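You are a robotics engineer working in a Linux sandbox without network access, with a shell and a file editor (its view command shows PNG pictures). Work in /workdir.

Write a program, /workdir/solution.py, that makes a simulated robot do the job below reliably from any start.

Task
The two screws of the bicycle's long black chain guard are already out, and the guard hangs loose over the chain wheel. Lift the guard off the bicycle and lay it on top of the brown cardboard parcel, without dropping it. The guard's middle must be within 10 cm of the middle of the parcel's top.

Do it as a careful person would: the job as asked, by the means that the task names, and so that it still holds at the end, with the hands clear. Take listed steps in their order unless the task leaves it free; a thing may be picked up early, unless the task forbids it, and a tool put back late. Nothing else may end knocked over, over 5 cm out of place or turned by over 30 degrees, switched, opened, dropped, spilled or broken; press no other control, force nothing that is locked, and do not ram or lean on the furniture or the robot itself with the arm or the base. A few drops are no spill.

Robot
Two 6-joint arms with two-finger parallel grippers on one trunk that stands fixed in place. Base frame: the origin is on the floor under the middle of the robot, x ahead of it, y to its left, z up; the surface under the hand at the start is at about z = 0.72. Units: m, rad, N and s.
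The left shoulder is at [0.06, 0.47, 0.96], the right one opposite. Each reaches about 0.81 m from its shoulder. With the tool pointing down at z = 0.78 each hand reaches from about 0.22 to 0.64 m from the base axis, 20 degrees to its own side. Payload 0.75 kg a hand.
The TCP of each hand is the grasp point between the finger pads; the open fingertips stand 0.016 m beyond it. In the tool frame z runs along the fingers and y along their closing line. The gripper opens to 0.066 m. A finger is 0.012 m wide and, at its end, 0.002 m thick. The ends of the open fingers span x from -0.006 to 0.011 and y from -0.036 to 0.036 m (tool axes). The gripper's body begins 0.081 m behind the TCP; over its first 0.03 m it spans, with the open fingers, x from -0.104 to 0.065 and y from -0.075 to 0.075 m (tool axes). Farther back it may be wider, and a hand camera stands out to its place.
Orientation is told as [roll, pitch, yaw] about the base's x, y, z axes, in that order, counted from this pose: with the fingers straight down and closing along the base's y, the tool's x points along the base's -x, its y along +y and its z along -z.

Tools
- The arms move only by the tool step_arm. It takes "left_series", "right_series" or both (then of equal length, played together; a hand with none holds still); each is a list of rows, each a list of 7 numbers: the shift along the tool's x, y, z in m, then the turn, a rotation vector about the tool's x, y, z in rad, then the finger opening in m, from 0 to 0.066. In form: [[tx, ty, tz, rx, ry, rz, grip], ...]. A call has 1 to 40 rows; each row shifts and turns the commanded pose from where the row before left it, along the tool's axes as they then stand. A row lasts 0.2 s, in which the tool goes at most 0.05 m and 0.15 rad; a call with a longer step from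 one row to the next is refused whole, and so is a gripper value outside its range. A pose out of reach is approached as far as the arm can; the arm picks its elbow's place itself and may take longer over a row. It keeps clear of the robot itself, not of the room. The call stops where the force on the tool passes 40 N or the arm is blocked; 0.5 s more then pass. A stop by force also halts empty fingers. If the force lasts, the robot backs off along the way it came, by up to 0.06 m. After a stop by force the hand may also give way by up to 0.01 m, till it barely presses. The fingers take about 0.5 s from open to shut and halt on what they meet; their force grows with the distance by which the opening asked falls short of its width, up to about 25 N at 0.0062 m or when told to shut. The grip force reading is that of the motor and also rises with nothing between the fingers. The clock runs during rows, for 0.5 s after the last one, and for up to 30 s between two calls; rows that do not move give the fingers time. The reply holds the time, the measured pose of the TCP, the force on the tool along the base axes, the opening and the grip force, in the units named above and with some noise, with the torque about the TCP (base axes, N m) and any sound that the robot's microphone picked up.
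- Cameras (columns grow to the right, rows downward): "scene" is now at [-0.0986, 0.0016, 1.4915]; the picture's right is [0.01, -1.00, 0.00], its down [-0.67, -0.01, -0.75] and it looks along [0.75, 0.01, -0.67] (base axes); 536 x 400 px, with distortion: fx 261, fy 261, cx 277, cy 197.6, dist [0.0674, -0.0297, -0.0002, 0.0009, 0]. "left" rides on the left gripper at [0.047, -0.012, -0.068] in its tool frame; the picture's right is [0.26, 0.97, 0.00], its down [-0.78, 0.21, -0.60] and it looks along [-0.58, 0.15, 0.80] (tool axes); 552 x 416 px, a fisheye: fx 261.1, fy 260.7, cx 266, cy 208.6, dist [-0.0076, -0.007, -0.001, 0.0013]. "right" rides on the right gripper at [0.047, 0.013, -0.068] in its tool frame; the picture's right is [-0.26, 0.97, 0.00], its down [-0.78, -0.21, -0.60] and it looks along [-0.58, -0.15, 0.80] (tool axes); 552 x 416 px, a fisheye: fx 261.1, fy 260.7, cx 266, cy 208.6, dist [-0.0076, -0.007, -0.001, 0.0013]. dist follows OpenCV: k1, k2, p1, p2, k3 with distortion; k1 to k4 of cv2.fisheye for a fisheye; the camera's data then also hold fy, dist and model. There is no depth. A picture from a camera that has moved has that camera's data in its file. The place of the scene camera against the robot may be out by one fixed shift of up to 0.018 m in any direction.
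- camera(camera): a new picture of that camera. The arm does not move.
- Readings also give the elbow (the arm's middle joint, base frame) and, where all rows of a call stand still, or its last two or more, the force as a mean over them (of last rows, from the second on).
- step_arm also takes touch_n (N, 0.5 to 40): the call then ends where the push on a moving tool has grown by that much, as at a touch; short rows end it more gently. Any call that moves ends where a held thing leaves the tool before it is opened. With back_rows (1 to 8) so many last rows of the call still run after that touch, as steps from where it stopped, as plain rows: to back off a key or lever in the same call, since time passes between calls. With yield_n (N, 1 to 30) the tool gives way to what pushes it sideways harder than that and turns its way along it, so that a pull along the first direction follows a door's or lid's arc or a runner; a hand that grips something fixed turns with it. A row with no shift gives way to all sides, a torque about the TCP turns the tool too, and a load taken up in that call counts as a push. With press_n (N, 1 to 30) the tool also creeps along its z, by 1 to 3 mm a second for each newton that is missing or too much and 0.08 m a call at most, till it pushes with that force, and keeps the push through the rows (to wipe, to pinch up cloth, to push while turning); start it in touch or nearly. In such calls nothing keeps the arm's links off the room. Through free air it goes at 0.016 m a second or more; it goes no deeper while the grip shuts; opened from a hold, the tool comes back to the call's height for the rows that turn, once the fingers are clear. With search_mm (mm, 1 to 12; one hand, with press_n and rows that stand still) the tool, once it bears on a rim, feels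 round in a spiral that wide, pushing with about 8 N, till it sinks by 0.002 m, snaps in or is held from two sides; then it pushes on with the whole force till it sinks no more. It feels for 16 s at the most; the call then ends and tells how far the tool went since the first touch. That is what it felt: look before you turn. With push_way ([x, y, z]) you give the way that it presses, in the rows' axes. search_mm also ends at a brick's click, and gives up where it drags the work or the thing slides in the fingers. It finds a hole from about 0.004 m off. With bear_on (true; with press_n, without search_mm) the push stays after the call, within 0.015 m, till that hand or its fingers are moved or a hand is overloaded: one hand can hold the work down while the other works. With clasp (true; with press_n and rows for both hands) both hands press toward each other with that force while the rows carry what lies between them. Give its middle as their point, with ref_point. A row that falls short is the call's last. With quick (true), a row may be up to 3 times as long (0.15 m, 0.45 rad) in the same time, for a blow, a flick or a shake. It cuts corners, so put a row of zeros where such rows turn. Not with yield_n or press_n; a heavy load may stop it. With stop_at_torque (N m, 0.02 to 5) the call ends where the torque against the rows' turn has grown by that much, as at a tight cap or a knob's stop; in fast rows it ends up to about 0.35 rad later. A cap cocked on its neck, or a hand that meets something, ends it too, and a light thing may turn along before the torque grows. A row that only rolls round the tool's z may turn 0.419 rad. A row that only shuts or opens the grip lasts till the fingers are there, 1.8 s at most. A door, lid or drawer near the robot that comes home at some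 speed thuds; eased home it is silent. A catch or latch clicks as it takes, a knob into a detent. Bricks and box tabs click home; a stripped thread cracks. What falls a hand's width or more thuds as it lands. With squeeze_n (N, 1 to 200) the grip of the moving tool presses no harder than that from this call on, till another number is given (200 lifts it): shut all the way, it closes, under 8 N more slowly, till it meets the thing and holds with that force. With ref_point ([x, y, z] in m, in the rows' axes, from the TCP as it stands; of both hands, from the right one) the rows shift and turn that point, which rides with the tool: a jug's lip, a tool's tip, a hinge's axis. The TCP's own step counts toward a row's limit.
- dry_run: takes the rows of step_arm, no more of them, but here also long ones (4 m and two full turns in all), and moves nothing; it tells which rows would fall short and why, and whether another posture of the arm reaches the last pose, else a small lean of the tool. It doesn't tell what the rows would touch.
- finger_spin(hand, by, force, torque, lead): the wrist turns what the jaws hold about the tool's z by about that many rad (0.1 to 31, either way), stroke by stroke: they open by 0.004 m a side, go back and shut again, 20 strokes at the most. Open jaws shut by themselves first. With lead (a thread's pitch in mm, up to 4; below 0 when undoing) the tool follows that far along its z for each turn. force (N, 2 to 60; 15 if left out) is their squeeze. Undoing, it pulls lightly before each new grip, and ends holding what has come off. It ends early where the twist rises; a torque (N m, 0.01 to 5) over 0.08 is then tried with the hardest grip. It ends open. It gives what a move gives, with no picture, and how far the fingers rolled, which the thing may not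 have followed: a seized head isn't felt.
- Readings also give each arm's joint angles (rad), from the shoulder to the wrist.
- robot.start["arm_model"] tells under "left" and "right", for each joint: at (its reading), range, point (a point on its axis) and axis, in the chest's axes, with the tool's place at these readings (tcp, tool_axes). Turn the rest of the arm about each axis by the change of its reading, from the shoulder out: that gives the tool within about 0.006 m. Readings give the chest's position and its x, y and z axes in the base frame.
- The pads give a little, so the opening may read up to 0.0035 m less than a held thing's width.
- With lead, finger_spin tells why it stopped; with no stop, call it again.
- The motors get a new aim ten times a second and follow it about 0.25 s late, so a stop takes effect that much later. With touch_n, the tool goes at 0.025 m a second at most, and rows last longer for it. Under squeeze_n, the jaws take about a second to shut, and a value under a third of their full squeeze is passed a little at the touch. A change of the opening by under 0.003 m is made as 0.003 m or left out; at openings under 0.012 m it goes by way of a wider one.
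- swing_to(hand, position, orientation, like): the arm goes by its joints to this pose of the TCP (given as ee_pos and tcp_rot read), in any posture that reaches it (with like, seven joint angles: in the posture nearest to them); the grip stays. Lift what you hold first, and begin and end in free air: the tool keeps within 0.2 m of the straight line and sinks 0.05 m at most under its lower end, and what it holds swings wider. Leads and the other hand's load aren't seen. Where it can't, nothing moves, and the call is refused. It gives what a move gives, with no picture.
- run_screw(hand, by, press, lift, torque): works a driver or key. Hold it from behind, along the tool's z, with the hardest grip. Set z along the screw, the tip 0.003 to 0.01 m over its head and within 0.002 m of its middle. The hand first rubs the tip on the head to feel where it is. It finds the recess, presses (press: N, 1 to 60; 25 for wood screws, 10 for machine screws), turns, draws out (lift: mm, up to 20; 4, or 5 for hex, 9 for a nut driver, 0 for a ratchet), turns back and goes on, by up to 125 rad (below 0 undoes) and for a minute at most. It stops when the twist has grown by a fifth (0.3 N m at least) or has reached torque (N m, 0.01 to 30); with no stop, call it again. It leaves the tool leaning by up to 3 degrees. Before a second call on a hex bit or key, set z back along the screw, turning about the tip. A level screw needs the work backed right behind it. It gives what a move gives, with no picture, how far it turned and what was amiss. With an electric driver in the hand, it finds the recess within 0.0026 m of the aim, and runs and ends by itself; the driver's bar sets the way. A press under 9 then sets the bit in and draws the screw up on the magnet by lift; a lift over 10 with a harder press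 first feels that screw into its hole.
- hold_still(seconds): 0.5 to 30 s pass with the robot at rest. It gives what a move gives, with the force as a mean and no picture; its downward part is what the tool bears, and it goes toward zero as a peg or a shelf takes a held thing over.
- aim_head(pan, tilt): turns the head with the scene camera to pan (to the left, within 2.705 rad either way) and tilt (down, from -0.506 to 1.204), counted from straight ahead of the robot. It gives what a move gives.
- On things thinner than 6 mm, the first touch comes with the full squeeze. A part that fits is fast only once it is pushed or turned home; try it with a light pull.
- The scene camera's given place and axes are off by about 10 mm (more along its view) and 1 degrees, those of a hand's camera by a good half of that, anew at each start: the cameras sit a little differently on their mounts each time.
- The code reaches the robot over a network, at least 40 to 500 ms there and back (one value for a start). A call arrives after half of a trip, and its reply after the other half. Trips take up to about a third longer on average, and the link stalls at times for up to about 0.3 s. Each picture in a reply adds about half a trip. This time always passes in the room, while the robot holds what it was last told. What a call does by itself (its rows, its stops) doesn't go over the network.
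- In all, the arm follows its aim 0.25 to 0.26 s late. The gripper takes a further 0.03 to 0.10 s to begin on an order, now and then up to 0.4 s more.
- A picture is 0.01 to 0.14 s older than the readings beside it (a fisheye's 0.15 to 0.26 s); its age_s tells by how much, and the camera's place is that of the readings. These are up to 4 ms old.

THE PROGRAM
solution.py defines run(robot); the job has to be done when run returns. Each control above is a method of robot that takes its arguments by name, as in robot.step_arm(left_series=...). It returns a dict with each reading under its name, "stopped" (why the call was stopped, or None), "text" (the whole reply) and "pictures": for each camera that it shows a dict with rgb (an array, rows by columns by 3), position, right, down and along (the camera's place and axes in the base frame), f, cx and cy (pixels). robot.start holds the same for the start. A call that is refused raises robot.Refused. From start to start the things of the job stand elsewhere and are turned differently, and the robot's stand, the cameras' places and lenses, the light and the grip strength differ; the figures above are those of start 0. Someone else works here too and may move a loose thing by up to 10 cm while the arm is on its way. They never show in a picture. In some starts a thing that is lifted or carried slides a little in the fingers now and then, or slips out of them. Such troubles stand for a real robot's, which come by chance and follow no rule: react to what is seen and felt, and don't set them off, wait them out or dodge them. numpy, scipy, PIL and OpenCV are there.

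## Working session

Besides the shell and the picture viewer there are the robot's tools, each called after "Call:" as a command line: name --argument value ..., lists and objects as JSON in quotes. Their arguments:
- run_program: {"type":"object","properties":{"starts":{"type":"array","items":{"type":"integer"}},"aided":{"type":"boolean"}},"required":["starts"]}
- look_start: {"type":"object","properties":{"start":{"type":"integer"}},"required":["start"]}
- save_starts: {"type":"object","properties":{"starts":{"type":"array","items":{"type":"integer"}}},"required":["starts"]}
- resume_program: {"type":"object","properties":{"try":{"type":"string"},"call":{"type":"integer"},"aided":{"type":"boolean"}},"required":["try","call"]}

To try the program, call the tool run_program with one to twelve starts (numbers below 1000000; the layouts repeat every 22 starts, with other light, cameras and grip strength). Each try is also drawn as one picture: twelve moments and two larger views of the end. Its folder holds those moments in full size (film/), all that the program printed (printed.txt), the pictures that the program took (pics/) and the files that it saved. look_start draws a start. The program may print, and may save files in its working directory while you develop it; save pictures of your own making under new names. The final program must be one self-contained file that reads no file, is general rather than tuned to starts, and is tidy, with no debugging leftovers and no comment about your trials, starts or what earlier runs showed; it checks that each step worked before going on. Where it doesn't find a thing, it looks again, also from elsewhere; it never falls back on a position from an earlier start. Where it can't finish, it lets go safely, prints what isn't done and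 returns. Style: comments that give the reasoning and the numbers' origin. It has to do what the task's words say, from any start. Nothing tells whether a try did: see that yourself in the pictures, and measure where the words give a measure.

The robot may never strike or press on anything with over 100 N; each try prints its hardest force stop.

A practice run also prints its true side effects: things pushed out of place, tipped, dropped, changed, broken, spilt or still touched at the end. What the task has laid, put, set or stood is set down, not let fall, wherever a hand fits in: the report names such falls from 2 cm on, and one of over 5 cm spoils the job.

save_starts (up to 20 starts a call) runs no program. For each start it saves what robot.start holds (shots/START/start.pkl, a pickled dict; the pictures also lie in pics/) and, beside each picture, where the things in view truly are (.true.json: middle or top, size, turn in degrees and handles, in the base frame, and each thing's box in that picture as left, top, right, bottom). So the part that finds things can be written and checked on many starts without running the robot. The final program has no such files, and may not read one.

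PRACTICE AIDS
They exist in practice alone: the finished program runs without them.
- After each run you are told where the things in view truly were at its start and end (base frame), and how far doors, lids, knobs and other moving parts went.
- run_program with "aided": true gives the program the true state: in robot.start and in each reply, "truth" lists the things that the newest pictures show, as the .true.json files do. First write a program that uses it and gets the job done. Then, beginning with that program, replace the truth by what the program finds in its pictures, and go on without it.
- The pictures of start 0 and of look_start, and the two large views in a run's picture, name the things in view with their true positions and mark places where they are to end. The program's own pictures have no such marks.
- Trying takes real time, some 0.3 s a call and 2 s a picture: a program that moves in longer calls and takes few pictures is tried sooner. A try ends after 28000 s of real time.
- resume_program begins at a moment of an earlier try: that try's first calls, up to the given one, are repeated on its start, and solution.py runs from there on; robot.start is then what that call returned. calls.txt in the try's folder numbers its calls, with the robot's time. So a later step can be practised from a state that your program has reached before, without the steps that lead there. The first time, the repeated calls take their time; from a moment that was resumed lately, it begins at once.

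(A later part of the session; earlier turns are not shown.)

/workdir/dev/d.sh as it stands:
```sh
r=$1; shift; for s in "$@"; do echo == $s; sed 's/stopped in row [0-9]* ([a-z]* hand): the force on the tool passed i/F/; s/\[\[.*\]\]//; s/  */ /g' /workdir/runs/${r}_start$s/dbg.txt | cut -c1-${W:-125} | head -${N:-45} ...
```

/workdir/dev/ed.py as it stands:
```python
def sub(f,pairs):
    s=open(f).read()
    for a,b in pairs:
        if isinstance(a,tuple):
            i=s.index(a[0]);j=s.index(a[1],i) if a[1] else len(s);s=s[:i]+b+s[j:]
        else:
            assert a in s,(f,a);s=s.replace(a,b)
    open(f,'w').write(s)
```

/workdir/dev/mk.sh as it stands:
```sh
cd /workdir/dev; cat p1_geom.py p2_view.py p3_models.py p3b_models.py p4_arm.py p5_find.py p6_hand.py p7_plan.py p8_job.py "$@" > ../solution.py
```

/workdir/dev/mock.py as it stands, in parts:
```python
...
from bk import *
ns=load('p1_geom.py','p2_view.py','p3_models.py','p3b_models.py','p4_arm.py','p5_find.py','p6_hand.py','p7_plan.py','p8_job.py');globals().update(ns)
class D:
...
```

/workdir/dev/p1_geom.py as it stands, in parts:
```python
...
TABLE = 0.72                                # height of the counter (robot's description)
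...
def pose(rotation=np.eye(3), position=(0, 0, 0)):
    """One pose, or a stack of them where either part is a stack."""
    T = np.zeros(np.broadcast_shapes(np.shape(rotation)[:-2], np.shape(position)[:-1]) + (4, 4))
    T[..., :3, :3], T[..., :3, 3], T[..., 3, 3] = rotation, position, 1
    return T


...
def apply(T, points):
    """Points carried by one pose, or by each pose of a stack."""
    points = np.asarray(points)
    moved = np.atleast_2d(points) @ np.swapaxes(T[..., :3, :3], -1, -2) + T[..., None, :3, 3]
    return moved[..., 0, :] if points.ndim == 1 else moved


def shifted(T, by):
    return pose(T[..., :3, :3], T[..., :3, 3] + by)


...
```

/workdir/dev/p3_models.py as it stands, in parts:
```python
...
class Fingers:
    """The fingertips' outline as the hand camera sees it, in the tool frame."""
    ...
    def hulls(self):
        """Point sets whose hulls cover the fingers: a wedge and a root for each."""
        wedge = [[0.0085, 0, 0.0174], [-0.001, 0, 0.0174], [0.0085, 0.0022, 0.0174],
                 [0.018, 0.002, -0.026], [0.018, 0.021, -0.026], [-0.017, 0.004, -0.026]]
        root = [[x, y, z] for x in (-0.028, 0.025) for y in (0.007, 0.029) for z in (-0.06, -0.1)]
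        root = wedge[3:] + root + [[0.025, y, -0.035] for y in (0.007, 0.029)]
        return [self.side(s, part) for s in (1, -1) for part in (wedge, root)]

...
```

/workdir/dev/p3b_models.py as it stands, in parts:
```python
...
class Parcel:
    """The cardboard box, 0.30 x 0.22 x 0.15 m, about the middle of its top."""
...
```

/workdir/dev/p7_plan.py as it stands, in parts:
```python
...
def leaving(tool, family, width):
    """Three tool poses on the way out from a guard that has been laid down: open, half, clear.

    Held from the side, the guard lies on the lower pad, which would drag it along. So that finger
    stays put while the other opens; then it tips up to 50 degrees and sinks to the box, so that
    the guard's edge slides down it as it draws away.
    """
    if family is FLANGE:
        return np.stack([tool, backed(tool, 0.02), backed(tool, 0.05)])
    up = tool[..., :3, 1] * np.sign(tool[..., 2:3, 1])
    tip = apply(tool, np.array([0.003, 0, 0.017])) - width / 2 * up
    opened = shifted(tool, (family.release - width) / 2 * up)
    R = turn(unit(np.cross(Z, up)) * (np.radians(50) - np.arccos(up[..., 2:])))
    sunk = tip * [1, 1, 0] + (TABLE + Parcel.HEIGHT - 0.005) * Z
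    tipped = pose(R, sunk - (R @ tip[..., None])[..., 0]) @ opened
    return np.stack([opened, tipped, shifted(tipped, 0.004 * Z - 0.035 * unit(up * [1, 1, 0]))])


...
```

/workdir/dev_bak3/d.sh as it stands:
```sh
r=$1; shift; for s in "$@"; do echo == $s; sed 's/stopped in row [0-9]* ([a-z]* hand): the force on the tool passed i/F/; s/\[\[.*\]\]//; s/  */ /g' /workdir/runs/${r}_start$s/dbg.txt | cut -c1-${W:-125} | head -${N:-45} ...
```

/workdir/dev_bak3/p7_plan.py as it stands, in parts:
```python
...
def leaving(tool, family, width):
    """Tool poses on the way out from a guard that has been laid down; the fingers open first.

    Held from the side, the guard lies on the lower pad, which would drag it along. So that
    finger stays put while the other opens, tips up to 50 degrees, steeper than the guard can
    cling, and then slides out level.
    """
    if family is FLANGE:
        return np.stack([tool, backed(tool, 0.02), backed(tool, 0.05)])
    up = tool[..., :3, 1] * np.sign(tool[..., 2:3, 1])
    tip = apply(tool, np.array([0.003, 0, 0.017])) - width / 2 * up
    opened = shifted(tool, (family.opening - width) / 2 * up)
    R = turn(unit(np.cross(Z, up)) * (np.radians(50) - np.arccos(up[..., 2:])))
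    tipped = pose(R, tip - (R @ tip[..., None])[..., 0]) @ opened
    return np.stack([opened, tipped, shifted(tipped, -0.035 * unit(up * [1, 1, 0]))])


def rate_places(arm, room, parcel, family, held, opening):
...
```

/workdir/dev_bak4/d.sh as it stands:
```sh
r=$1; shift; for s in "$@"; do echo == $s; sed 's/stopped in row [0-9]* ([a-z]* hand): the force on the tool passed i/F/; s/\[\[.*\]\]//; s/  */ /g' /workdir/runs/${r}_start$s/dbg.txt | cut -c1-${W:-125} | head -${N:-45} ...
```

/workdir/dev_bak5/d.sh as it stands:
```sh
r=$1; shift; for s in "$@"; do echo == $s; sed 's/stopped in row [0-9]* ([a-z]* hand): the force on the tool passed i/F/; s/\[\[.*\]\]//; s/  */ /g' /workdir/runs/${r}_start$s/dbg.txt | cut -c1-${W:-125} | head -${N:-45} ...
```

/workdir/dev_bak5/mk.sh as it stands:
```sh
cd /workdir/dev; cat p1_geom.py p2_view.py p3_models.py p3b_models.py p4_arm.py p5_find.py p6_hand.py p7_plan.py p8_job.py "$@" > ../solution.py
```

Call:
run_program --starts '[5,27]' --aided true

```text
start 5: the program ran to its end; ended at 126 s after 71 calls; force stops 0; side effects: none; picture: runs/094_start5/film.png
truly, at the start (base frame, m): chain guard middle [0.657, -0.129, 1.022], turned -137.0 degrees; parcel middle [0.402, -0.173, 0.795], turned -128.0 degrees; long brake rod middle [0.462, -0.371, 1.269], slid to -0.0 (shut -0.001, open 0.005); front wheel middle [0.142, -0.667, 1.063], turned to -0.6 degrees (shut 0.0, open 360.0); left pedal middle [0.618, -0.459, 1.174], turned to 0.0 degrees (shut 0.0, open 360.0); pedal crank middle [0.598, -0.249, 1.058], turned to -1.0 degrees (shut 0.0, open 360.0); handlebar middle [0.37, -0.516, 1.536], turned to -41.6 degrees (shut -62.0, open 62.0)
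truly, at the end (base frame, m): chain guard middle [0.436, -0.172, 0.885], turned -95.0 degrees; parcel middle [0.402, -0.173, 0.795], turned -129.0 degrees; long brake rod middle [0.462, -0.37, 1.269], slid to -0.0 (shut -0.001, open 0.005); front guard bracket middle [0.5, -0.288, 1.087], turned to 0.0 degrees (shut 0.0, open 0.0); lower bell crank middle [0.545, -0.285, 1.101], turned to -0.0 degrees (shut -1.0, open 5.0); front brake stirrup middle [0.276, -0.556, 1.406], slid to -0.0 (shut 0.0, open 0.004); front wheel middle [0.142, -0.666, 1.062], turned to -0.6 degrees (shut 0.0, open 360.0); pedal crank middle [0.598, -0.249, 1.058], turned to -19.1 degrees (shut 0.0, open 360.0); left pedal middle [0.648, -0.428, 1.21], turned to 0.0 degrees (shut 0.0, open 360.0); handlebar middle [0.369, -0.516, 1.536], turned to -41.8 degrees (shut -62.0, open 62.0)
truly, parts that move: long brake rod slides from -1 (shut) to 5 (open) mm: -0 at the start, -0 to -0 on the way, -0 at the end; front wheel turns from 0 (shut) to 360 (open) degrees: -0.6 at the start, -0.6 to -0.6 on the way, -0.6 at the end; left pedal turns from 0 (shut) to 360 (open) degrees: 0 at the start, 0 to 0 on the way, 0 at the end; pedal crank turns from 0 (shut) to 360 (open) degrees: -1 at the start, -19.1 to -1 on the way, -19.1 at the end; handlebar turns from -62 (shut) to 62 (open) degrees: -41.6 at the start, -41.8 to -41.6 on the way, -41.8 at the end; rear brake stirrup slides from 0 (shut) to 4 (open) mm: -0 at the start, -0 to -0 on the way, -0 at the end; right pedal turns from 0 (shut) to 360 (open) degrees: 0 at the start, 0 to 0 on the way, 0 at the end; rear guard bracket turns from 0 (shut) to 0 (open) degrees: 0 at the start, 0 to 0 on the way, -0 at the end
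The guard lies on the parcel.

start 27: the program ran to its end; ended at 114 s after 73 calls; force stops 3, the hardest at 40 N; side effects: none; picture: runs/094_start27/film.png
truly, at the start (base frame, m): chain guard middle [0.657, -0.129, 1.022], turned -137.0 degrees; parcel middle [0.402, -0.173, 0.795], turned -128.0 degrees; long brake rod middle [0.462, -0.371, 1.269], slid to -0.0 (shut -0.001, open 0.005); front brake stirrup middle [0.276, -0.556, 1.407], slid to -0.0 (shut 0.0, open 0.004); front wheel middle [0.142, -0.667, 1.063], turned to -0.6 degrees (shut 0.0, open 360.0); upper bell crank middle [0.364, -0.47, 1.423], turned to -0.0 degrees (shut -3.0, open 15.0); left pedal middle [0.618, -0.459, 1.174], turned to 0.0 degrees (shut 0.0, open 360.0); pedal crank middle [0.598, -0.249, 1.058], turned to -1.0 degrees (shut 0.0, open 360.0); handlebar middle [0.37, -0.516, 1.536], turned to -41.6 degrees (shut -62.0, open 62.0)
truly, at the end (base frame, m): chain guard middle [0.446, -0.176, 0.885], turned -111.0 degrees; parcel middle [0.404, -0.172, 0.795], turned -129.0 degrees; long brake rod middle [0.459, -0.37, 1.269], slid to -0.0 (shut -0.001, open 0.005); front guard bracket middle [0.498, -0.288, 1.087], turned to 0.0 degrees (shut 0.0, open 0.0); lower bell crank middle [0.543, -0.285, 1.1], turned to -0.0 degrees (shut -1.0, open 5.0); front brake stirrup middle [0.273, -0.554, 1.406], slid to -0.0 (shut 0.0, open 0.004); pedal crank middle [0.596, -0.248, 1.058], turned to -17.3 degrees (shut 0.0, open 360.0); front wheel middle [0.139, -0.666, 1.062], turned to -0.3 degrees (shut 0.0, open 360.0); left pedal middle [0.642, -0.431, 1.208], turned to 0.0 degrees (shut 0.0, open 360.0); handlebar middle [0.366, -0.514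, 1.536], turned to -41.8 degrees (shut -62.0, open 62.0)
truly, parts that move: long brake rod slides from -1 (shut) to 5 (open) mm: -0 at the start, -0 to -0 on the way, -0 at the end; front brake stirrup slides from 0 (shut) to 4 (open) mm: -0 at the start, -0 to -0 on the way, -0 at the end; front wheel turns from 0 (shut) to 360 (open) degrees: -0.6 at the start, -0.6 to -0.3 on the way, -0.3 at the end; upper bell crank turns from -3 (shut) to 15 (open) degrees: -0 at the start, -0 to -0 on the way, -0 at the end; left pedal turns from 0 (shut) to 360 (open) degrees: 0 at the start, 0 to 0 on the way, 0 at the end; pedal crank turns from 0 (shut) to 360 (open) degrees: -1 at the start, -17.3 to -1 on the way, -17.3 at the end; handlebar turns from -62 (shut) to 62 (open) degrees: -41.6 at the start, -41.8 to -41.6 on the way, -41.8 at the end; right pedal turns from 0 (shut) to 360 (open) degrees: 0 at the start, 0 to 0 on the way, 0 at the end
The guard lies on the parcel.
```

```bash
cd /workdir/dev; N=45 W=130 sh d.sh 094 5 27
```

```text
== 5
[0] survey [ 669 -125 1026] [ 411 -174] s2.00 z-0.29 cr221
pick right E 104 [12.6]
[1] see 0.82 206,52,71
[2] see 0.82 214,52,82
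[3] see 0.81 173,69,18
[4] see 0.82 146,50,7
 in [-4 5 5] [0 0 1] w57 [ 657 -129 1022] -137 106 [0.865, 1.178] cr-1.4
#23 grip
shut 0.0426
 [2 0 3] [ 0 -1 0] w37 [ 657 -129 1021] -137 108 [0.865, 1.178] cr-4.2
 [2 0 5] [ 0 -1 0] w35 [ 657 -129 1021] -138 109 [0.866, 1.177] cr-6.3
 [3 0 6] [ 0 -1 0] w33 [ 657 -129 1021] -138 110 [0.866, 1.177] cr-9.4
 [ 0 -1 4] [ 1 0 -1] w32 [ 659 -129 1021] -139 115 [0.868, 1.175] cr-16.6
 [ 0 -2 1] [ 0 0 -1] w31 [ 660 -129 1021] -140 116 [0.869, 1.174] cr-18.5
 [ 4 -4 -23] [-2 3 -1] w29 [ 662 -127 1032] -140 123 [0.895, 1.169] cr-19.1
 [ -3 1 -12] [-2 2 1] w28 [ 632 -149 1039] -149 125 [0.851, 1.227] cr-19.1
 [-3 1 -3] [0 0 1] w28 [ 615 -155 1046] -153 121 [0.841, 1.251] cr-19.1
 [ 0 -2 -3] [0 0 0] w28 [ 602 -146 1045] -154 121 [0.839, 1.25] cr-19.1
 [ 0 1 -2] [0 0 0] w28 [ 584 -127 1046] -154 121 [0.84, 1.251] cr-19.1
#45 lay
[5] hold 0.74 132,45,1 z-98,-21,2
[6] parcel 1.00 [ 0.4 -0.172 0.87 ] tilt0
cost 2.7
place c2.7 at[20 0 18] roll155 yaw-152
[7] parcel 1.00 [ 0.401 -0.172 0.87 ] tilt0
[8] hold 0.91 137,43,2 z-98,-20,2
place c1.7 at[20 0 18] roll155 yaw-152
 [ 0 -1 -4] [0 0 0] w28 [ 431 -170 891] -103 158 [0.844, 0.938] cr-19.1
 [ 5 -1 15] [ 2 0 -1] w63 [ 436 -172 884] -95 180 [0.868, 0.899] cr-19.1
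 [ 5 -1 8] [ 1 -1 -1] w66 [ 436 -172 885] -95 180 [0.87, 0.901] cr-19.1
[9] left 0.38 139,22,6
gap 0.036
 [0 0 0] [0 0 0] w66 [ 436 -172 885] -95 180 [0.87, 0.901] cr-19.1
[10] survey [ 428 -156 893] [ 400 -171] s1.73 z-1.00 cr236
== 27
[0] survey [ 657 -143 1020] [ 397 -184] s2.00 z-0.29 cr221
pick right E 104 [12.4]
[1] see 0.81 219,44,75
[2] see 0.84 212,53,82
[3] see 0.89 174,68,17
[4] see 0.87 148,50,7
 in [-3 6 4] [0 0 0] w58 [ 657 -129 1022] -137 106 [0.865, 1.178] cr-1.3
#24 grip
shut 0.043
 [2 0 3] [ 0 -1 0] w37 [ 657 -129 1022] -138 108 [0.865, 1.178] cr-4.6
 [2 0 4] [ 0 -1 1] w35 [ 657 -129 1022] -138 109 [0.866, 1.177] cr-6.9
 [2 0 5] [ 0 -1 1] w34 [ 657 -129 1022] -138 111 [0.866, 1.177] cr-9.6
 [1 0 4] [ 2 0 -2] w32 [ 658 -129 1021] -139 113 [0.867, 1.176] cr-14.6
 [ 8 -3 -19] [ 0 2 -2] w31 [ 657 -129 1024] -140 118 [0.874, 1.174] cr-16.7
 ! t53 n9 row 3 F e60 p[ 558 -174 1119] q[0.63, 0.38, 1.0, -0.31, 1.13, 2.66] f[-1 -2 -6]
 [ 7 -4 -17] [-1 2 -1] w31 [ 650 -131 1038] -142 122 [0.887, 1.19] cr-17.3
 [-5 5 1] [-1 0 1] w31 [ 613 -154 1046] -153 122 [0.841, 1.251] cr-17.3
 [-1 2 0] [0 0 0] w31 [ 602 -143 1045] -154 122 [0.842, 1.249] cr-17.3
 [-1 0 -1] [0 0 0] w31 [ 584 -128 1044] -154 122 [0.84, 1.249] cr-17.3
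#45 lay
[5] hold 0.82 132,47,1 z-98,-19,1
[6] parcel 1.00 [ 0.398 -0.167 0.87 ] tilt0
cost 3.0
place c3.0 at[ 20 -20 18] roll155 yaw-164
[7] parcel 1.00 [ 0.399 -0.168 0.87 ] tilt0
[8] hold 0.97 134,46,1 z-98,-18,1
place c1.8 at[ 20 -20 18] roll148 yaw-163
 [-1 0 -3] [0 0 0] w31 [ 442 -178 889] -115 148 [0.832, 0.946] cr-17.3
 ! t95 n17 row 16 F e27 p[ 358 -276 908] q[0.1, 0.24, 2.64, 2.11, 1.23, -0.51] f[ 4 -5 2]
 ! t98 n10 row 9 F e25 p[ 359 -276 908] q[0.1, 0.25, 2.64, 2.11, 1.24, -0.49] f[-2 -6 4]
 stopped in row 9 (right hand): the force on the tool passed [ 2 0 19] [ 3 -1 -1] w65 [ 446 -176 884] -111 180 [0.869, 0.9] cr-17.
 [ 1 0 18] [ 2 -1 -1] w66 [ 446 -176 885] -111 180 [0.87, 0.901] cr-17.3
[9] left 0.32 137,33,3
gap 0.037
 [0 0 0] [0 0 0] w66 [ 446 -176 885] -111 180 [0.87, 0.901] cr-17.3
[10] survey [ 441 -170 892] [ 400 -166] s1.72 z-1.00 cr236
```

```bash
cd /workdir/dev; cat > /tmp/e.py <<'EOF'
from ed import sub
sub('p7_plan.py',[(('    sunk = tip * [1, 1, 0]','    return np.stack([opened, tipped'),'''    tipped = pose(R, tip - (R @ tip[..., None])[..., 0]) @ opened
    lowest = apply(tipped, np.vstack(Fingers(family.release).hulls()[::2]))[..., 2:].min(-2)
    tipped = shifted(tipped, (TABLE + Parcel.HEIGHT - 0.007 - lowest) * Z)
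''')])
EOF
OMP_NUM_THREADS=1 PYTHONPATH=. python3 /tmp/e.py; OMP_NUM_THREADS=1 python3 mock.py 5 0; sh mk.sh dbgrun.py
```

```text
5: pick right E 104 [12.7] | shut 0.03 | cost 2.5 | place c2.5 off0 roll155 | place c1.4 off0 roll155 | gap 0.037 | rows 244 14s
0: pick left E 41 [1.6 1.7 1.7 1.9 2.1 2.3] | shut 0.03 | cost 2.3 | place c2.3 off0 roll148 | place c1.9 off0 roll148 | gap 0.032 | rows 207 11s
```

Call:
run_program --starts '[49,71,93,115]'

```text
start 49: the program crashed; ended at 63 s after 35 calls; force stops 0; side effects: chain guard is still touched; picture: runs/095_start49/film.png
truly, at the start (base frame, m): chain guard middle [0.657, -0.129, 1.022], turned -137.0 degrees; parcel middle [0.402, -0.173, 0.795], turned -128.0 degrees; long brake rod middle [0.462, -0.371, 1.269], slid to -0.0 (shut -0.001, open 0.005); front brake stirrup middle [0.276, -0.556, 1.407], slid to -0.0 (shut 0.0, open 0.004); front wheel middle [0.142, -0.667, 1.063], turned to -0.6 degrees (shut 0.0, open 360.0); left pedal middle [0.618, -0.459, 1.174], turned to 0.0 degrees (shut 0.0, open 360.0); pedal crank middle [0.598, -0.249, 1.058], turned to -1.0 degrees (shut 0.0, open 360.0); handlebar middle [0.37, -0.516, 1.536], turned to -41.6 degrees (shut -62.0, open 62.0)
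truly, at the end (base frame, m): chain guard middle [0.594, -0.126, 1.052], turned -155.0 degrees; parcel middle [0.402, -0.173, 0.795], turned -128.0 degrees; front guard bracket middle [0.5, -0.288, 1.087], turned to 0.0 degrees (shut 0.0, open 0.0); pedal crank middle [0.598, -0.249, 1.058], turned to -22.0 degrees (shut 0.0, open 360.0); rear brake stirrup middle [0.708, -0.154, 1.053], slid to -0.0 (shut 0.0, open 0.004); rear guard bracket middle [0.733, -0.044, 1.11], turned to -0.0 degrees (shut 0.0, open 0.0); long brake rod middle [0.462, -0.37, 1.269], slid to -0.0 (shut -0.001, open 0.005); right pedal middle [0.561, -0.093, 0.901], turned to 0.0 degrees (shut 0.0, open 360.0); left pedal middle [0.653, -0.423, 1.215], turned to 0.0 degrees (shut 0.0, open 360.0); bicycle middle [0.768, -0.097, 1.34], turned -135.0 degrees
truly, parts that move: long brake rod slides from -1 (shut) to 5 (open) mm: -0 at the start, -0 to -0 on the way, -0 at the end; front brake stirrup slides from 0 (shut) to 4 (open) mm: -0 at the start, -0 to -0 on the way, -0 at the end; front wheel turns from 0 (shut) to 360 (open) degrees: -0.6 at the start, -0.6 to -0.6 on the way, -0.6 at the end; left pedal turns from 0 (shut) to 360 (open) degrees: 0 at the start, 0 to 0 on the way, 0 at the end; pedal crank turns from 0 (shut) to 360 (open) degrees: -1 at the start, -22 to -1 on the way, -22 at the end; handlebar turns from -62 (shut) to 62 (open) degrees: -41.6 at the start, -41.6 to -41.6 on the way, -41.6 at the end; rear brake stirrup slides from 0 (shut) to 4 (open) mm: -0 at the start, -0 to -0 on the way, -0 at the end; right pedal turns from 0 (shut) to 360 (open) degrees: 0 at the start, 0 to 0 on the way, 0 at the end
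Traceback (most recent call last):
  File "solution.py", line 1668, in run
    if job.advance():
       ~~~~~~~~~~~^^
  File "solution.py", line 1651, in advance
    self.lay()
    ~~~~~~~~^^
  File "solution.py", line 1748, in g
    return f(self,*a,**k)
  File "solution.py", line 1599, in lay
    self.check_hold()
    ~~~~~~~~~~~~~~~^^
  File "solution.py", line 1389, in check_hold
    seen, support = align_turned(view, HELD_GUARD, self.guard, doubt, pivot, self.held[1, :3])
                    ~~~~~~~~~~~~^^^^^^^^^^^^^^^^^^^^^^^^^^^^^^^^^^^^^^^^^^^^^^^^^^^^^^^^^^^^^^
  File "solution.py", line 317, in align_turned
    fits = [align(view, model, nudged(T, np.r_[0, 0, 0, angle * axis], pivot), 2 * np.asarray(doubt), pivot, swarm=800)
            ~~~~~^^^^^^^^^^^^^^^^^^^^^^^^^^^^^^^^^^^^^^^^^^^^^^^^^^^^^^^^^^^^^^^^^^^^^^^^^^^^^^^^^^^^^^^^^^^^^^^^^^^^^^
  File "solution.py", line 282, in align
    edges = thinned(view, model.edges(apply(inverse(now), view.eye)), now, 110)
  File "solution.py", line 236, in thinned
    if run[-1] <= 0:
       ~~~^^^^
IndexError: index -1 is out of bounds for axis 0 with size 0

start 71: the program ran to its end; ended at 111 s after 56 calls; force stops 0; side effects: none; picture: runs/095_start71/film.png
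truly, at the start (base frame, m): chain guard middle [0.657, -0.129, 1.022], turned -137.0 degrees; parcel middle [0.402, -0.173, 0.795], turned -128.0 degrees; long brake rod middle [0.462, -0.371, 1.269], slid to -0.0 (shut -0.001, open 0.005); front brake stirrup middle [0.276, -0.556, 1.407], slid to -0.0 (shut 0.0, open 0.004); front wheel middle [0.142, -0.667, 1.063], turned to -0.6 degrees (shut 0.0, open 360.0); upper bell crank middle [0.364, -0.47, 1.423], turned to -0.0 degrees (shut -3.0, open 15.0); left pedal middle [0.618, -0.459, 1.174], turned to 0.0 degrees (shut 0.0, open 360.0); pedal crank middle [0.598, -0.249, 1.058], turned to -1.0 degrees (shut 0.0, open 360.0); handlebar middle [0.37, -0.516, 1.536], turned to -41.6 degrees (shut -62.0, open 62.0); upper brake rod middle [0.383, -0.467, 1.595], slid to -0.0 (shut -0.001, open 0.005)
truly, at the end (base frame, m): chain guard middle [0.431, -0.162, 0.885], turned -98.0 degrees; parcel middle [0.402, -0.173, 0.795], turned -129.0 degrees; long brake rod middle [0.453, -0.371, 1.269], slid to -0.0 (shut -0.001, open 0.005); front guard bracket middle [0.492, -0.29, 1.087], turned to 0.0 degrees (shut 0.0, open 0.0); lower bell crank middle [0.538, -0.287, 1.101], turned to -0.0 degrees (shut -1.0, open 5.0); front brake stirrup middle [0.266, -0.555, 1.406], slid to -0.0 (shut 0.0, open 0.004); pedal crank middle [0.591, -0.25, 1.058], turned to -16.2 degrees (shut 0.0, open 360.0); front wheel middle [0.132, -0.666, 1.062], turned to 0.8 degrees (shut 0.0, open 360.0); left pedal middle [0.634, -0.435, 1.206], turned to 0.0 degrees (shut 0.0, open 360.0); handlebar middle [0.359, -0.515, 1.537], turned to -41.9 degrees (shut -62.0, open 62.0)
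truly, parts that move: long brake rod slides from -1 (shut) to 5 (open) mm: -0 at the start, -0 to -0 on the way, -0 at the end; front brake stirrup slides from 0 (shut) to 4 (open) mm: -0 at the start, -0 to -0 on the way, -0 at the end; front wheel turns from 0 (shut) to 360 (open) degrees: -0.6 at the start, -0.6 to 0.8 on the way, 0.8 at the end; upper bell crank turns from -3 (shut) to 15 (open) degrees: -0 at the start, -0 to -0 on the way, -0 at the end; left pedal turns from 0 (shut) to 360 (open) degrees: 0 at the start, 0 to 0 on the way, 0 at the end; pedal crank turns from 0 (shut) to 360 (open) degrees: -1 at the start, -16.2 to -1 on the way, -16.2 at the end; handlebar turns from -62 (shut) to 62 (open) degrees: -41.6 at the start, -41.9 to -41.6 on the way, -41.9 at the end; upper brake rod slides from -1 (shut) to 5 (open) mm: -0 at the start, -0 to -0 on the way, -0 at the end
The guard lies on the parcel.

start 93: the program ran to its end; ended at 138 s after 59 calls; force stops 3, the hardest at 40 N; side effects: none; picture: runs/095_start93/film.png
truly, at the start (base frame, m): chain guard middle [0.657, -0.129, 1.022], turned -137.0 degrees; parcel middle [0.402, -0.173, 0.795], turned -128.0 degrees; long brake rod middle [0.462, -0.371, 1.269], slid to -0.0 (shut -0.001, open 0.005); front wheel middle [0.142, -0.667, 1.063], turned to -0.6 degrees (shut 0.0, open 360.0); upper bell crank middle [0.364, -0.47, 1.423], turned to -0.0 degrees (shut -3.0, open 15.0); left pedal middle [0.618, -0.459, 1.174], turned to 0.0 degrees (shut 0.0, open 360.0); pedal crank middle [0.598, -0.249, 1.058], turned to -1.0 degrees (shut 0.0, open 360.0); handlebar middle [0.37, -0.516, 1.536], turned to -41.6 degrees (shut -62.0, open 62.0);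 upper brake rod middle [0.383, -0.467, 1.595], slid to -0.0 (shut -0.001, open 0.005)
truly, at the end (base frame, m): chain guard middle [0.434, -0.165, 0.885], turned -98.0 degrees; parcel middle [0.403, -0.173, 0.795], turned -129.0 degrees; long brake rod middle [0.462, -0.37, 1.269], slid to -0.0 (shut -0.001, open 0.005); front guard bracket middle [0.5, -0.288, 1.087], turned to 0.0 degrees (shut 0.0, open 0.0); lower bell crank middle [0.545, -0.285, 1.101], turned to -0.0 degrees (shut -1.0, open 5.0); front brake stirrup middle [0.276, -0.556, 1.406], slid to -0.0 (shut 0.0, open 0.004); front wheel middle [0.142, -0.666, 1.062], turned to -0.6 degrees (shut 0.0, open 360.0); pedal crank middle [0.598, -0.249, 1.058], turned to -15.4 degrees (shut 0.0, open 360.0); left pedal middle [0.641, -0.435, 1.204], turned to 0.0 degrees (shut 0.0, open 360.0); handlebar middle [0.369, -0.516, 1.536], turned to -41.8 degrees (shut -62.0, open 62.0)
truly, parts that move: long brake rod slides from -1 (shut) to 5 (open) mm: -0 at the start, -0 to -0 on the way, -0 at the end; front wheel turns from 0 (shut) to 360 (open) degrees: -0.6 at the start, -0.6 to -0.6 on the way, -0.6 at the end; upper bell crank turns from -3 (shut) to 15 (open) degrees: -0 at the start, -0 to -0 on the way, -0 at the end; left pedal turns from 0 (shut) to 360 (open) degrees: 0 at the start, 0 to 0 on the way, 0 at the end; pedal crank turns from 0 (shut) to 360 (open) degrees: -1 at the start, -15.4 to -1 on the way, -15.4 at the end; handlebar turns from -62 (shut) to 62 (open) degrees: -41.6 at the start, -41.8 to -41.6 on the way, -41.8 at the end; upper brake rod slides from -1 (shut) to 5 (open) mm: -0 at the start, -0 to -0 on the way, -0 at the end; front brake stirrup slides from 0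 (shut) to 4 (open) mm: -0 at the start, -0 to -0 on the way, -0 at the end
The guard lies on the parcel.

start 115: the program ran to its end; ended at 115 s after 58 calls; force stops 2, the hardest at 40 N; side effects: none; picture: runs/095_start115/film.png
truly, at the start (base frame, m): chain guard middle [0.657, -0.129, 1.022], turned -137.0 degrees; parcel middle [0.402, -0.173, 0.795], turned -128.0 degrees; long brake rod middle [0.462, -0.371, 1.269], slid to -0.0 (shut -0.001, open 0.005); front brake stirrup middle [0.276, -0.556, 1.407], slid to -0.0 (shut 0.0, open 0.004); front wheel middle [0.142, -0.667, 1.063], turned to -0.6 degrees (shut 0.0, open 360.0); upper bell crank middle [0.364, -0.47, 1.423], turned to -0.0 degrees (shut -3.0, open 15.0); left pedal middle [0.618, -0.459, 1.174], turned to 0.0 degrees (shut 0.0, open 360.0); pedal crank middle [0.598, -0.249, 1.058], turned to -1.0 degrees (shut 0.0, open 360.0); handlebar middle [0.37, -0.516, 1.536], turned to -41.6 degrees (shut -62.0, open 62.0); upper brake rod middle [0.383, -0.467, 1.595], slid to -0.0 (shut -0.001, open 0.005)
truly, at the end (base frame, m): chain guard middle [0.443, -0.18, 0.885], turned -110.0 degrees; parcel middle [0.404, -0.172, 0.795], turned -129.0 degrees; long brake rod middle [0.462, -0.371, 1.269], slid to -0.0 (shut -0.001, open 0.005); front guard bracket middle [0.5, -0.289, 1.087], turned to 0.0 degrees (shut 0.0, open 0.0); lower bell crank middle [0.545, -0.286, 1.101], turned to -0.0 degrees (shut -1.0, open 5.0); upper bell crank middle [0.364, -0.47, 1.423], turned to -0.0 degrees (shut -3.0, open 15.0); front brake stirrup middle [0.276, -0.556, 1.406], slid to -0.0 (shut 0.0, open 0.004); front wheel middle [0.142, -0.667, 1.062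], turned to -0.6 degrees (shut 0.0, open 360.0); pedal crank middle [0.598, -0.249, 1.058], turned to -16.9 degrees (shut 0.0, open 360.0); left pedal middle [0.644, -0.432, 1.207], turned to 0.0 degrees (shut 0.0, open 360.0); handlebar middle [0.37, -0.516, 1.536], turned to -41.8 degrees (shut -62.0, open 62.0)
truly, parts that move: long brake rod slides from -1 (shut) to 5 (open) mm: -0 at the start, -0 to -0 on the way, -0 at the end; front brake stirrup slides from 0 (shut) to 4 (open) mm: -0 at the start, -0 to -0 on the way, -0 at the end; front wheel turns from 0 (shut) to 360 (open) degrees: -0.6 at the start, -0.6 to -0.6 on the way, -0.6 at the end; upper bell crank turns from -3 (shut) to 15 (open) degrees: -0 at the start, -0 to -0 on the way, -0 at the end; left pedal turns from 0 (shut) to 360 (open) degrees: 0 at the start, 0 to 0 on the way, 0 at the end; pedal crank turns from 0 (shut) to 360 (open) degrees: -1 at the start, -16.9 to -1 on the way, -16.9 at the end; handlebar turns from -62 (shut) to 62 (open) degrees: -41.6 at the start, -41.8 to -41.6 on the way, -41.8 at the end; upper brake rod slides from -1 (shut) to 5 (open) mm: -0 at the start, -0 to -0 on the way, -0 at the end
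The guard lies on the parcel.
```

```bash
cd /workdir/dev; cat p1_geom.py p2_view.py; sed -n 60,126p p3_models.py
```

```text
from functools import partial
from itertools import product

import cv2
import numpy as np
from numpy.linalg import inv as inverse
from scipy.ndimage import map_coordinates
from scipy.optimize import minimize
from scipy.spatial import cKDTree
from scipy.spatial.transform import Rotation

X, Y, Z = np.eye(3)
HANDS = ("left", "right")
DOWN = np.diag([-1.0, 1, -1])                # tool axes at a read orientation of zero
TABLE = 0.72                                # height of the counter (robot's description)


# ---------------------------------------------------------------- poses (4 x 4 matrices)

def unit(v):
    v = np.asarray(v, float)
    return v / (np.linalg.norm(v, axis=-1, keepdims=True) + 1e-12)


def pose(rotation=np.eye(3), position=(0, 0, 0)):
    """One pose, or a stack of them where either part is a stack."""
    T = np.zeros(np.broadcast_shapes(np.shape(rotation)[:-2], np.shape(position)[:-1]) + (4, 4))
    T[..., :3, :3], T[..., :3, 3], T[..., 3, 3] = rotation, position, 1
    return T


def turn(vector):
    vector = np.asarray(vector, float)
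    return Rotation.from_rotvec(vector.reshape(-1, 3)).as_matrix().reshape(vector.shape + (3,))


def turn_of(rotation):
    return Rotation.from_matrix(rotation).as_rotvec()


def about(axis, angles):
    return turn(np.multiply.outer(angles, axis))


def apply(T, points):
    """Points carried by one pose, or by each pose of a stack."""
    points = np.asarray(points)
    moved = np.atleast_2d(points) @ np.swapaxes(T[..., :3, :3], -1, -2) + T[..., None, :3, 3]
    return moved[..., 0, :] if points.ndim == 1 else moved


def shifted(T, by):
    return pose(T[..., :3, :3], T[..., :3, 3] + by)


def backed(tool, by):
    """The tool drawn back along its fingers."""
    return shifted(tool, -by * tool[..., :3, 2])


def axes(z, y):
    """The rotation with this z axis whose y axis is nearest to y."""
    z = unit(z)
    x = unit(np.cross(y, z))
    return np.column_stack([x, np.cross(z, x), z])


def nudged(T, steps, pivot):
    """T after steps (shift, turn about pivot), all in T's own axes; one step or a stack."""
    steps = np.asarray(steps)
    R = turn(steps[..., 3:])
    return T @ pose(R, steps[..., :3] + pivot - R @ pivot)


def along(corners, step):
    """Evenly spaced points on a polyline, and the direction at each."""
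    corners = np.asarray(corners, float)
    legs = np.diff(corners, axis=0)
    run = np.r_[0, np.cumsum(np.linalg.norm(legs, axis=1))]
    count = max(1, round(run[-1] / step))
    at = (np.arange(count) + 0.5) * run[-1] / count
    points = np.column_stack([np.interp(at, run, c) for c in corners.T])
    return points, unit(legs[np.searchsorted(run, at) - 1])


# ---------------------------------------------------------------- pictures

BINS = 16                                   # directions of an edge's bright side


class View:
    """One picture, its lens, and maps of its edges."""

    def __init__(self, picture):
        self.lens, self.fisheye = picture, picture.get("model") == "fisheye"
        frame = np.column_stack([picture["right"], picture["down"], picture["along"]])
        self.place = pose(Rotation.from_matrix(frame).as_matrix(), picture["position"])
        rgb = np.asarray(picture["rgb"], np.float32)
        self.height, self.width = rgb.shape[:2]
        self.usable = np.zeros(rgb.shape[:2], np.uint8)
        self.usable[2:-2, 2:-2] = 1
        if self.fisheye:                        # its picture is black beyond 285 px
            v, u = np.indices(rgb.shape[:2])
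            self.usable[np.hypot(u - picture["cx"], v - picture["cy"]) > 278] = 0
        # The counter is white marble, so the brightest tenth gives exposure and colour cast.
        grey = rgb.mean(2)
        white = rgb[grey >= np.percentile(grey[self.usable > 0], 90)].mean(0)
        self.colour = cv2.GaussianBlur(rgb / (white + 1), (0, 0), 1.0)
        self.grey = self.colour.mean(2)
        # Cardboard: red exceeds blue by 0.11 to 0.17 of the sum, and green lies half way.
        red, green, blue = np.moveaxis(self.colour, -1, 0)
        warmth = (red - blue) / (3 * self.grey + 0.05)
        self.cardboard = (np.clip((warmth - 0.05) / 0.04, 0, 1) * (self.grey > 0.24)
                          * (np.abs(green - 0.55 * red - 0.45 * blue) < 0.27 * (red - blue)))
        # Gold on black: a spot, under 30 px wide, that is warmer than all around it.
        spots = cv2.morphologyEx(cv2.GaussianBlur(red - blue, (0, 0), 2), cv2.MORPH_TOPHAT, np.ones((31, 31)))
        self.gold = cv2.GaussianBlur(np.clip(spots / 0.06, 0, 1), (0, 0), 3)
        # The root lifts the weak edges between black parts.
        lifted = np.sqrt(self.grey + 0.01)
        self.slope = [cv2.Sobel(lifted, cv2.CV_32F, *d, scale=1 / 8) for d in ((1, 0), (0, 1))]
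        self.fields = {}

    @property
    def eye(self):
        return self.place[:3, 3]

    def project(self, points):
        """Pixels of base-frame points; what the lens cannot see lands far outside."""
        k = self.lens["dist"]
        x, y, z = np.moveaxis((points - self.eye) @ self.place[:3, :3], -1, 0)
        if self.fisheye:
            r = np.hypot(x, y) + 1e-9
            angle = np.minimum(np.arctan2(r, z), 1.5)
            a2 = angle * angle
            gain = angle * (1 + a2 * (k[0] + a2 * (k[1] + a2 * (k[2] + a2 * k[3])))) / r
            u, v = x * gain, y * gain
        else:
            z = np.maximum(z, 1e-3)
            x, y = x / z, y / z
            r2 = np.minimum(x * x + y * y, 2.5)     # the polynomial folds back farther out
            gain = 1 + r2 * (k[0] + r2 * (k[1] + r2 * k[4]))
            u = x * gain + 2 * k[2] * x * y + k[3] * (r2 + 2 * x * x)
            v = y * gain + 2 * k[3] * x * y + k[2] * (r2 + 2 * y * y)
        return np.stack([self.lens["f"] * u + self.lens["cx"],
                         self.lens["fy"] * v + self.lens["cy"]], -1)

    def rays(self, pixels):
        """Base-frame directions of pixels."""
        lens = self.lens
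        K = np.array([[lens["f"], 0, lens["cx"]], [0, lens["fy"], lens["cy"]], [0, 0, 1]])
        model = cv2.fisheye if self.fisheye else cv2
        flat = model.undistortPoints(np.asarray(pixels, float).reshape(-1, 1, 2), K,
                                     np.asarray(lens["dist"], float))[:, 0]
        return unit(np.column_stack([flat, np.ones(len(flat))])) @ self.place[:3, :3].T

    def cell(self, pixels):
        """Row and column of pixels; those outside fall on the unusable border."""
        return (np.clip(pixels[..., 1] + 0.5, 0, self.height - 1).astype(int),
                np.clip(pixels[..., 0] + 0.5, 0, self.width - 1).astype(int))

    def sees(self, points):
        return self.usable[self.cell(self.project(points))] > 0

    def bright(self, points):
        """The share of points that lie on something too bright to be black paint."""
        cells = self.cell(self.project(points))
        return (np.clip((self.grey[cells] - 0.45) * 5, 0, 1) * self.usable[cells]).mean(-1)

    def hide_balls(self, balls):
        """Marks balls, given as rows (x, y, z, radius), as blocking the view."""
        for ball, at in zip(balls, self.project(balls[:, :3])):
            x, y, z = (ball[:3] - self.eye) @ self.place[:3, :3]
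            if z > 0 and np.abs(at).max() < 2000:
                size = self.lens["f"] * ball[3] / np.linalg.norm([x, y, z])
                cv2.circle(self.usable, tuple(map(int, at)), int(size), 0, -1)
        self.fields = {}

    def hide(self, points, margin):
        """Marks the hull of these points, widened by margin (px), as blocking the view."""
        hull = cv2.convexHull(np.clip(self.project(points), -3000, 3000).astype(np.int32))
        cv2.fillConvexPoly(self.usable, hull, 0)
        cv2.polylines(self.usable, [hull], True, 0, 2 * margin)
        self.fields = {}

    def field(self, spread):
        """Per direction: how well an edge within about `spread` px supports an outline."""
        if not self.fields:
            gx, gy = self.slope
            size = np.hypot(gx, gy) + 1e-9
            v, u = np.indices(size.shape, np.float32)
            crest = np.ones(size.shape, bool)
            for side in (1, -1):
                crest &= size >= cv2.remap(size, u + side * gx / size, v + side * gy / size,
                                           cv2.INTER_LINEAR)
            # Saturating at a step of some 4 % of white makes faint and strong edges count alike.
            strength = crest * self.usable * size ** 2 / (size ** 2 + 0.014 ** 2)
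            bearing = np.arctan2(gy, gx)
            lobes = np.array([strength * np.exp(12 * (np.cos(bearing - b * 2 * np.pi / BINS) - 1))
                              for b in range(BINS)], np.float32)
            # The background is mostly, but not always, the brighter side.
            self.fields[0] = lobes + 0.6 * np.roll(lobes, BINS // 2, 0)
        if spread not in self.fields:
            lobes = np.array([cv2.GaussianBlur(m, (0, 0), spread) for m in self.fields[0]])
            lobes = np.minimum(lobes * spread * 2.5, 1)
            lobes -= 0.7 * lobes.mean(0)            # clutter fits every direction, so none
            lobes[:, self.usable == 0] = 0.15       # hidden parts speak neither for nor against
            self.fields[spread] = lobes
        return self.fields[spread]


def edge_strip(corners, outward, step):
    """Rows (point, direction, outward direction) along an edge of a model."""
    points, ahead = along(corners, step)
    out = outward(points, ahead) if callable(outward) else np.broadcast_to(outward, points.shape)
    return np.stack([points, ahead, out], 1)


def outline(view, edges, T):
    """Pixels, outward normals and pixels per metre of model edges at one pose or a stack."""
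    at = view.project(apply(T, edges[:, 0]))
    ahead = view.project(apply(T, edges[:, 0] + 1e-3 * edges[:, 1])) - at
    out = view.project(apply(T, edges[:, 0] + 1e-3 * edges[:, 2])) - at
    normal = unit(ahead[..., ::-1] * [1, -1])
    normal *= np.where((normal * out).sum(-1, keepdims=True) < 0, -1, 1)
    return at, normal, 1e3 * np.linalg.norm(ahead, axis=-1)


def bin_of(normal):
    return np.round(np.arctan2(normal[..., 1], normal[..., 0]) * BINS / 2 / np.pi).astype(int) % BINS


def thinned(view, edges, T, count):
    """At most `count` edge points in sight, spread evenly over the picture."""
    at, _, scale = outline(view, edges, T)
    run = np.cumsum(scale * view.usable[view.cell(at)])
    if run[-1] <= 0:
        return edges[:0]
    return edges[np.unique(np.searchsorted(run, (np.arange(count) + 0.5) * run[-1] / count))]


def leverage(view, edges, T, pivot):
    """Outline, and how many pixels each point moves outward per unit of each step of T."""
    at, normal, _ = outline(view, edges, T)
    moved = view.project(apply(nudged(T, 1e-4 * np.eye(6), pivot), edges[:, 0]))
    return at, normal, ((moved - at) * normal).sum(-1).T / 1e-4


def nearest_edges(view, at, normal, reach):
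    """Offset (px) along each normal of the best edge within reach, and its weight."""
    offsets = np.arange(-reach - 1, reach + 1.01, 0.5)
    tangent = normal[:, ::-1] * [1, -1]
    grid = (at[:, None, None] + offsets[:, None, None] * normal[:, None, None]
            + np.arange(-2, 3)[:, None] * tangent[:, None, None])
    gx, gy = (map_coordinates(s, [grid[..., 1], grid[..., 0]], order=1).mean(2) for s in view.slope)
    across = gx * normal[:, :1] + gy * normal[:, 1:]
    size = np.abs(across)
    before, peak, after = size[:, :-2], size[:, 1:-1], size[:, 2:]
    weight = (peak ** 2 / (peak ** 2 + 0.01 ** 2) * (peak >= before) * (peak >= after)
              * (peak / (np.hypot(gx, gy)[:, 1:-1] + 1e-9)) ** 8
              * np.where(across[:, 1:-1] > 0, 1, 0.7) * np.exp(-(offsets[1:-1] / reach) ** 2))
    best = np.arange(len(at)), weight.argmax(1)
    fine = 0.25 * (after - before)[best] / ((2 * peak - before - after)[best] + 1e-9)
    return offsets[1:-1][best[1]] + np.clip(fine, -0.25, 0.25), weight[best] * view.usable[view.cell(at)]


def align(view, model, T, doubt, pivot=np.zeros(3), spreads=(8, 5, 3, 2), swarm=2500):
    """Moves a model from about T until its outline lies on the picture's edges.

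    `doubt` holds the standard deviations of T (shift, turn about pivot; own axes). A swarm
    of poses is narrowed on ever sharper edge maps, which gets past the bicycle's many false
    edges; least squares then gives the last fraction of a pixel. Returns the pose and the
    share of the outline that edges bear out.
    """
    doubt, pivot = np.asarray(doubt, float), np.asarray(pivot, float)
    prior = np.diag(doubt ** -2.0)
    chance = np.random.default_rng(0)
    steps = chance.normal(size=(3 * swarm, 6)) * doubt
    steps[0] = 0
    best = steps[0]
    for spread in np.repeat(spreads, 2):
        now = nudged(T, best, pivot)
        edges = thinned(view, model.edges(apply(inverse(now), view.eye)), now, 110)
        if len(edges) < 12:
            return T, 0.0
        _, normal, lever = leverage(view, edges, now, pivot)
        poses = nudged(T, steps, pivot)
        cells = view.cell(view.project(apply(poses, edges[:, 0])))
        merit = view.field(spread)[(bin_of(normal), *cells)].mean(1)
        merit -= model.misfit(view, poses) + 0.004 * ((steps / doubt) ** 2).sum(1)
        leaders = steps[np.argsort(-merit)[:swarm // 40]]
        best = leaders[0]
        # Offspring scatter such that their outlines move by about the present spread.
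        scatter = np.linalg.inv(lever.T @ lever / len(lever) / (0.4 * spread) ** 2 + 4 * prior)
        steps = np.vstack([leaders, np.repeat(leaders, 40, 0)
                           + chance.normal(size=(40 * len(leaders), 6)) @ np.linalg.cholesky(scatter).T])
    for reach in (4, 3, 3, 2, 2, 2):
        now = nudged(T, best, pivot)
        edges = thinned(view, model.edges(apply(inverse(now), view.eye)), now, 250)
        if len(edges) < 12:
            return T, 0.0
        at, normal, lever = leverage(view, edges, now, pivot)
        offset, weight = nearest_edges(view, at, normal, reach)
        # Neighbouring points err together, so each counts as if it were 3 px uncertain.
        trust = lever.T * weight / (1 + (2 * offset / reach) ** 2) / 3.0 ** 2
        best = best + np.linalg.solve(trust @ lever + prior, trust @ offset - prior @ best)
    # A short piece of outline fits almost anywhere; the guard's is 180 px or more from the head
    # and 420 px or more from a hand.
    length = 6 * len(np.unique(np.round(at / 6), axis=0)) / (420 if view.fisheye else 180)
    return nudged(T, best, pivot), np.mean((weight > 0.25) & (np.abs(offset) < 1.5)) * min(length, 1)


def align_turned(view, model, T, doubt, pivot, axis):
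    """Like align, for a thing that may also have swung far about an axis (its own frame)."""
    seen, support = align(view, model, T, doubt, pivot)
    if support > 0.7:
        return seen, support
    fits = [align(view, model, nudged(T, np.r_[0, 0, 0, angle * axis], pivot), 2 * np.asarray(doubt), pivot, swarm=800)
            for angle in np.arange(-0.9, 1, 0.3)]
    other = max(fits, key=lambda fit: fit[1])
    return other if other[1] > support + 0.1 else (seen, support)


        def left_of(points, ahead):
            return np.cross(Z, ahead)

        def at(line, z):
            return np.column_stack([line, np.full(len(line), z)])

        self.bend = edge_strip(at(self.BACK, self.FACE - self.ROUND), left_of, 0.002)
        self.bend[:, 0] -= self.ROUND * self.bend[:, 2]         # the axis of the rounded corner
        self.sheet = np.concatenate([
            edge_strip(at(self.BACK, self.RIM), -Z, 0.002),
            edge_strip(at(self.BELLY, self.FACE), left_of, 0.002)] + [
            edge_strip([[*end, self.RIM], [*end, self.FACE - self.ROUND]], -Y, 0.002)
            for end in self.BACK[[0, -1]]])
        sixths = np.radians(np.arange(0, 361, 60))
        hexagon = self.LOGO[:2] + np.column_stack([0.011 * np.cos(sixths), 0.009 * np.sin(sixths)])
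        self.print = np.concatenate([edge_strip(at(line, self.FACE), left_of, 0.001) for line in (
            hexagon, [[0.066, 0.029], [-0.006, 0.029]], [[0.007, 0.0135], [0.054, 0.0135]])])
        self.plate = np.vstack([self.BACK, self.BELLY]).astype(np.float32)
        spine = self.bend[5::12]
        self.inside = np.vstack([spine[:, 0] - 0.004 * spine[:, 2] + self.ROUND * Z,
                                 spine[4:, 0] - 0.024 * spine[4:, 2] + self.ROUND * Z])
        self.body = np.vstack([self.sheet[::5, 0], self.bend[::5, 0], self.inside])

    def balls(self, T):
        """Rows (x, y, z, radius) that cover the guard at T."""
        points = apply(T, self.body[::3])
        return np.column_stack([points, np.full(len(points), 0.005)])

    def covered(self, points, eye):
        """Which points the guard's own plate or flange hides from the eye."""
        sight = unit(eye - points)
        run = (self.FACE - points[:, 2]) / sight[:, 2]
        hidden = np.array([r > 0.004 and cv2.pointPolygonTest(self.plate, tuple(p), False) > 0
                           for r, p in zip(run, points[:, :2] + run[:, None] * sight[:, :2])])
        legs, gap = np.diff(self.BACK, axis=0), self.BACK[:-1] - points[:, None, :2]
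        cross = sight[:, :1] * legs[:, 1] - sight[:, 1:2] * legs[:, 0] + 1e-12
        run = (gap[..., 0] * legs[:, 1] - gap[..., 1] * legs[:, 0]) / cross
        share = (gap[..., 0] * sight[:, 1:2] - gap[..., 1] * sight[:, :1]) / cross
        depth = points[:, 2:] + run * sight[:, 2:]
        return hidden | ((run > 0.004) & (share >= 0) & (share <= 1)
                         & (depth > self.RIM) & (depth < self.FACE - self.ROUND)).any(1)

    def edges(self, eye):
        """The edges in sight; the rounded corner counts where it is the silhouette, or lit."""
        centre, ahead, out = np.moveaxis(self.bend, 1, 0)
        sight = eye - centre
        graze = unit(np.cross(ahead, sight))
        graze *= np.sign((graze * (out + Z)).sum(1, keepdims=True))
        flange, face = (sight * out).sum(1) > self.ROUND, eye[2] > self.FACE
        edges = [self.sheet, np.stack([centre + self.ROUND * graze, ahead, graze], 1)[flange != face]]
        for i in np.flatnonzero(np.diff(flange[10:])) + 10:     # where the flange curves out of sight
            top = centre[i] + self.ROUND * out[i]
            edges.append(edge_strip([top, [*top[:2], self.RIM]], out[i], 0.002))
        if self.lit and face:
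            edges.append(np.stack([centre + self.ROUND * unit(out + Z), ahead, out - Z], 1)[flange])
        if self.lit and unit(eye - self.LOGO)[2] > 0.2:
            edges.append(self.print)
        edges = np.concatenate(edges)
        return edges[~self.covered(edges[:, 0], eye)]

    def misfit(self, view, poses):
        cost = view.bright(apply(poses, self.inside)) * self.dark
        if self.lit and unit(apply(inverse(poses[0]), view.eye) - self.LOGO)[2] > 0.2:
            cost -= 0.2 * view.gold[view.cell(view.project(apply(poses, self.LOGO)))]
        return cost
```

```bash
cd /workdir/dev; for s in 49 71 93 115; do echo == $s; grep -E '!|hold|shut|left|gap' /workdir/runs/095_start$s/dbg.txt | cut -c1-120; done
```

```text
== 49
shut 0.0434
== 71
shut 0.0433
[5] hold 0.74 130,51,0 z-98,-19,2
[8] hold 0.88 131,50,0 z-98,-20,2
[9] left 0.51 112,35,22
gap 0.025
== 93
shut 0.0429
  ! t61 n7 row 3  F e34 p[ 567 -172 1119] q[0.61, 0.38, 1.02, -0.28, 1.06, 2.67] f[ -8  -6 -10]
[5] hold 0.76 132,47,1 z-97,-26,0
[8] hold 0.87 131,47,1 z-97,-22,-0
  ! t115 n19 row 19 F e22 p[ 372 -278  907] q[0.03, 0.28, 2.47, 1.79, 1.23, -0.32] f[-1 -5  4]
  ! t117 n8 row 8  F e23 p[ 372 -278  906] q[0.02, 0.29, 2.48, 1.8, 1.23, -0.31] f[-4 -4  5]
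[9] left 0.30 129,24,15
gap 0.031
== 115
shut 0.0433
  ! t52 n7 row 6  F e30 p[ 564 -174 1118] q[0.62, 0.38, 1.02, -0.29, 1.08, 2.67] f[4 2 5]
[5] hold 0.73 132,48,1 z-98,-21,-1
[8] hold 0.82 135,47,1 z-98,-20,-1
  ! t96 n19 row 19 F e20 p[ 358 -278  906] q[0.11, 0.22, 2.65, 2.12, 1.2, -0.48] f[ 0 -5  5]
[9] left 0.28 134,26,10
gap 0.035
```

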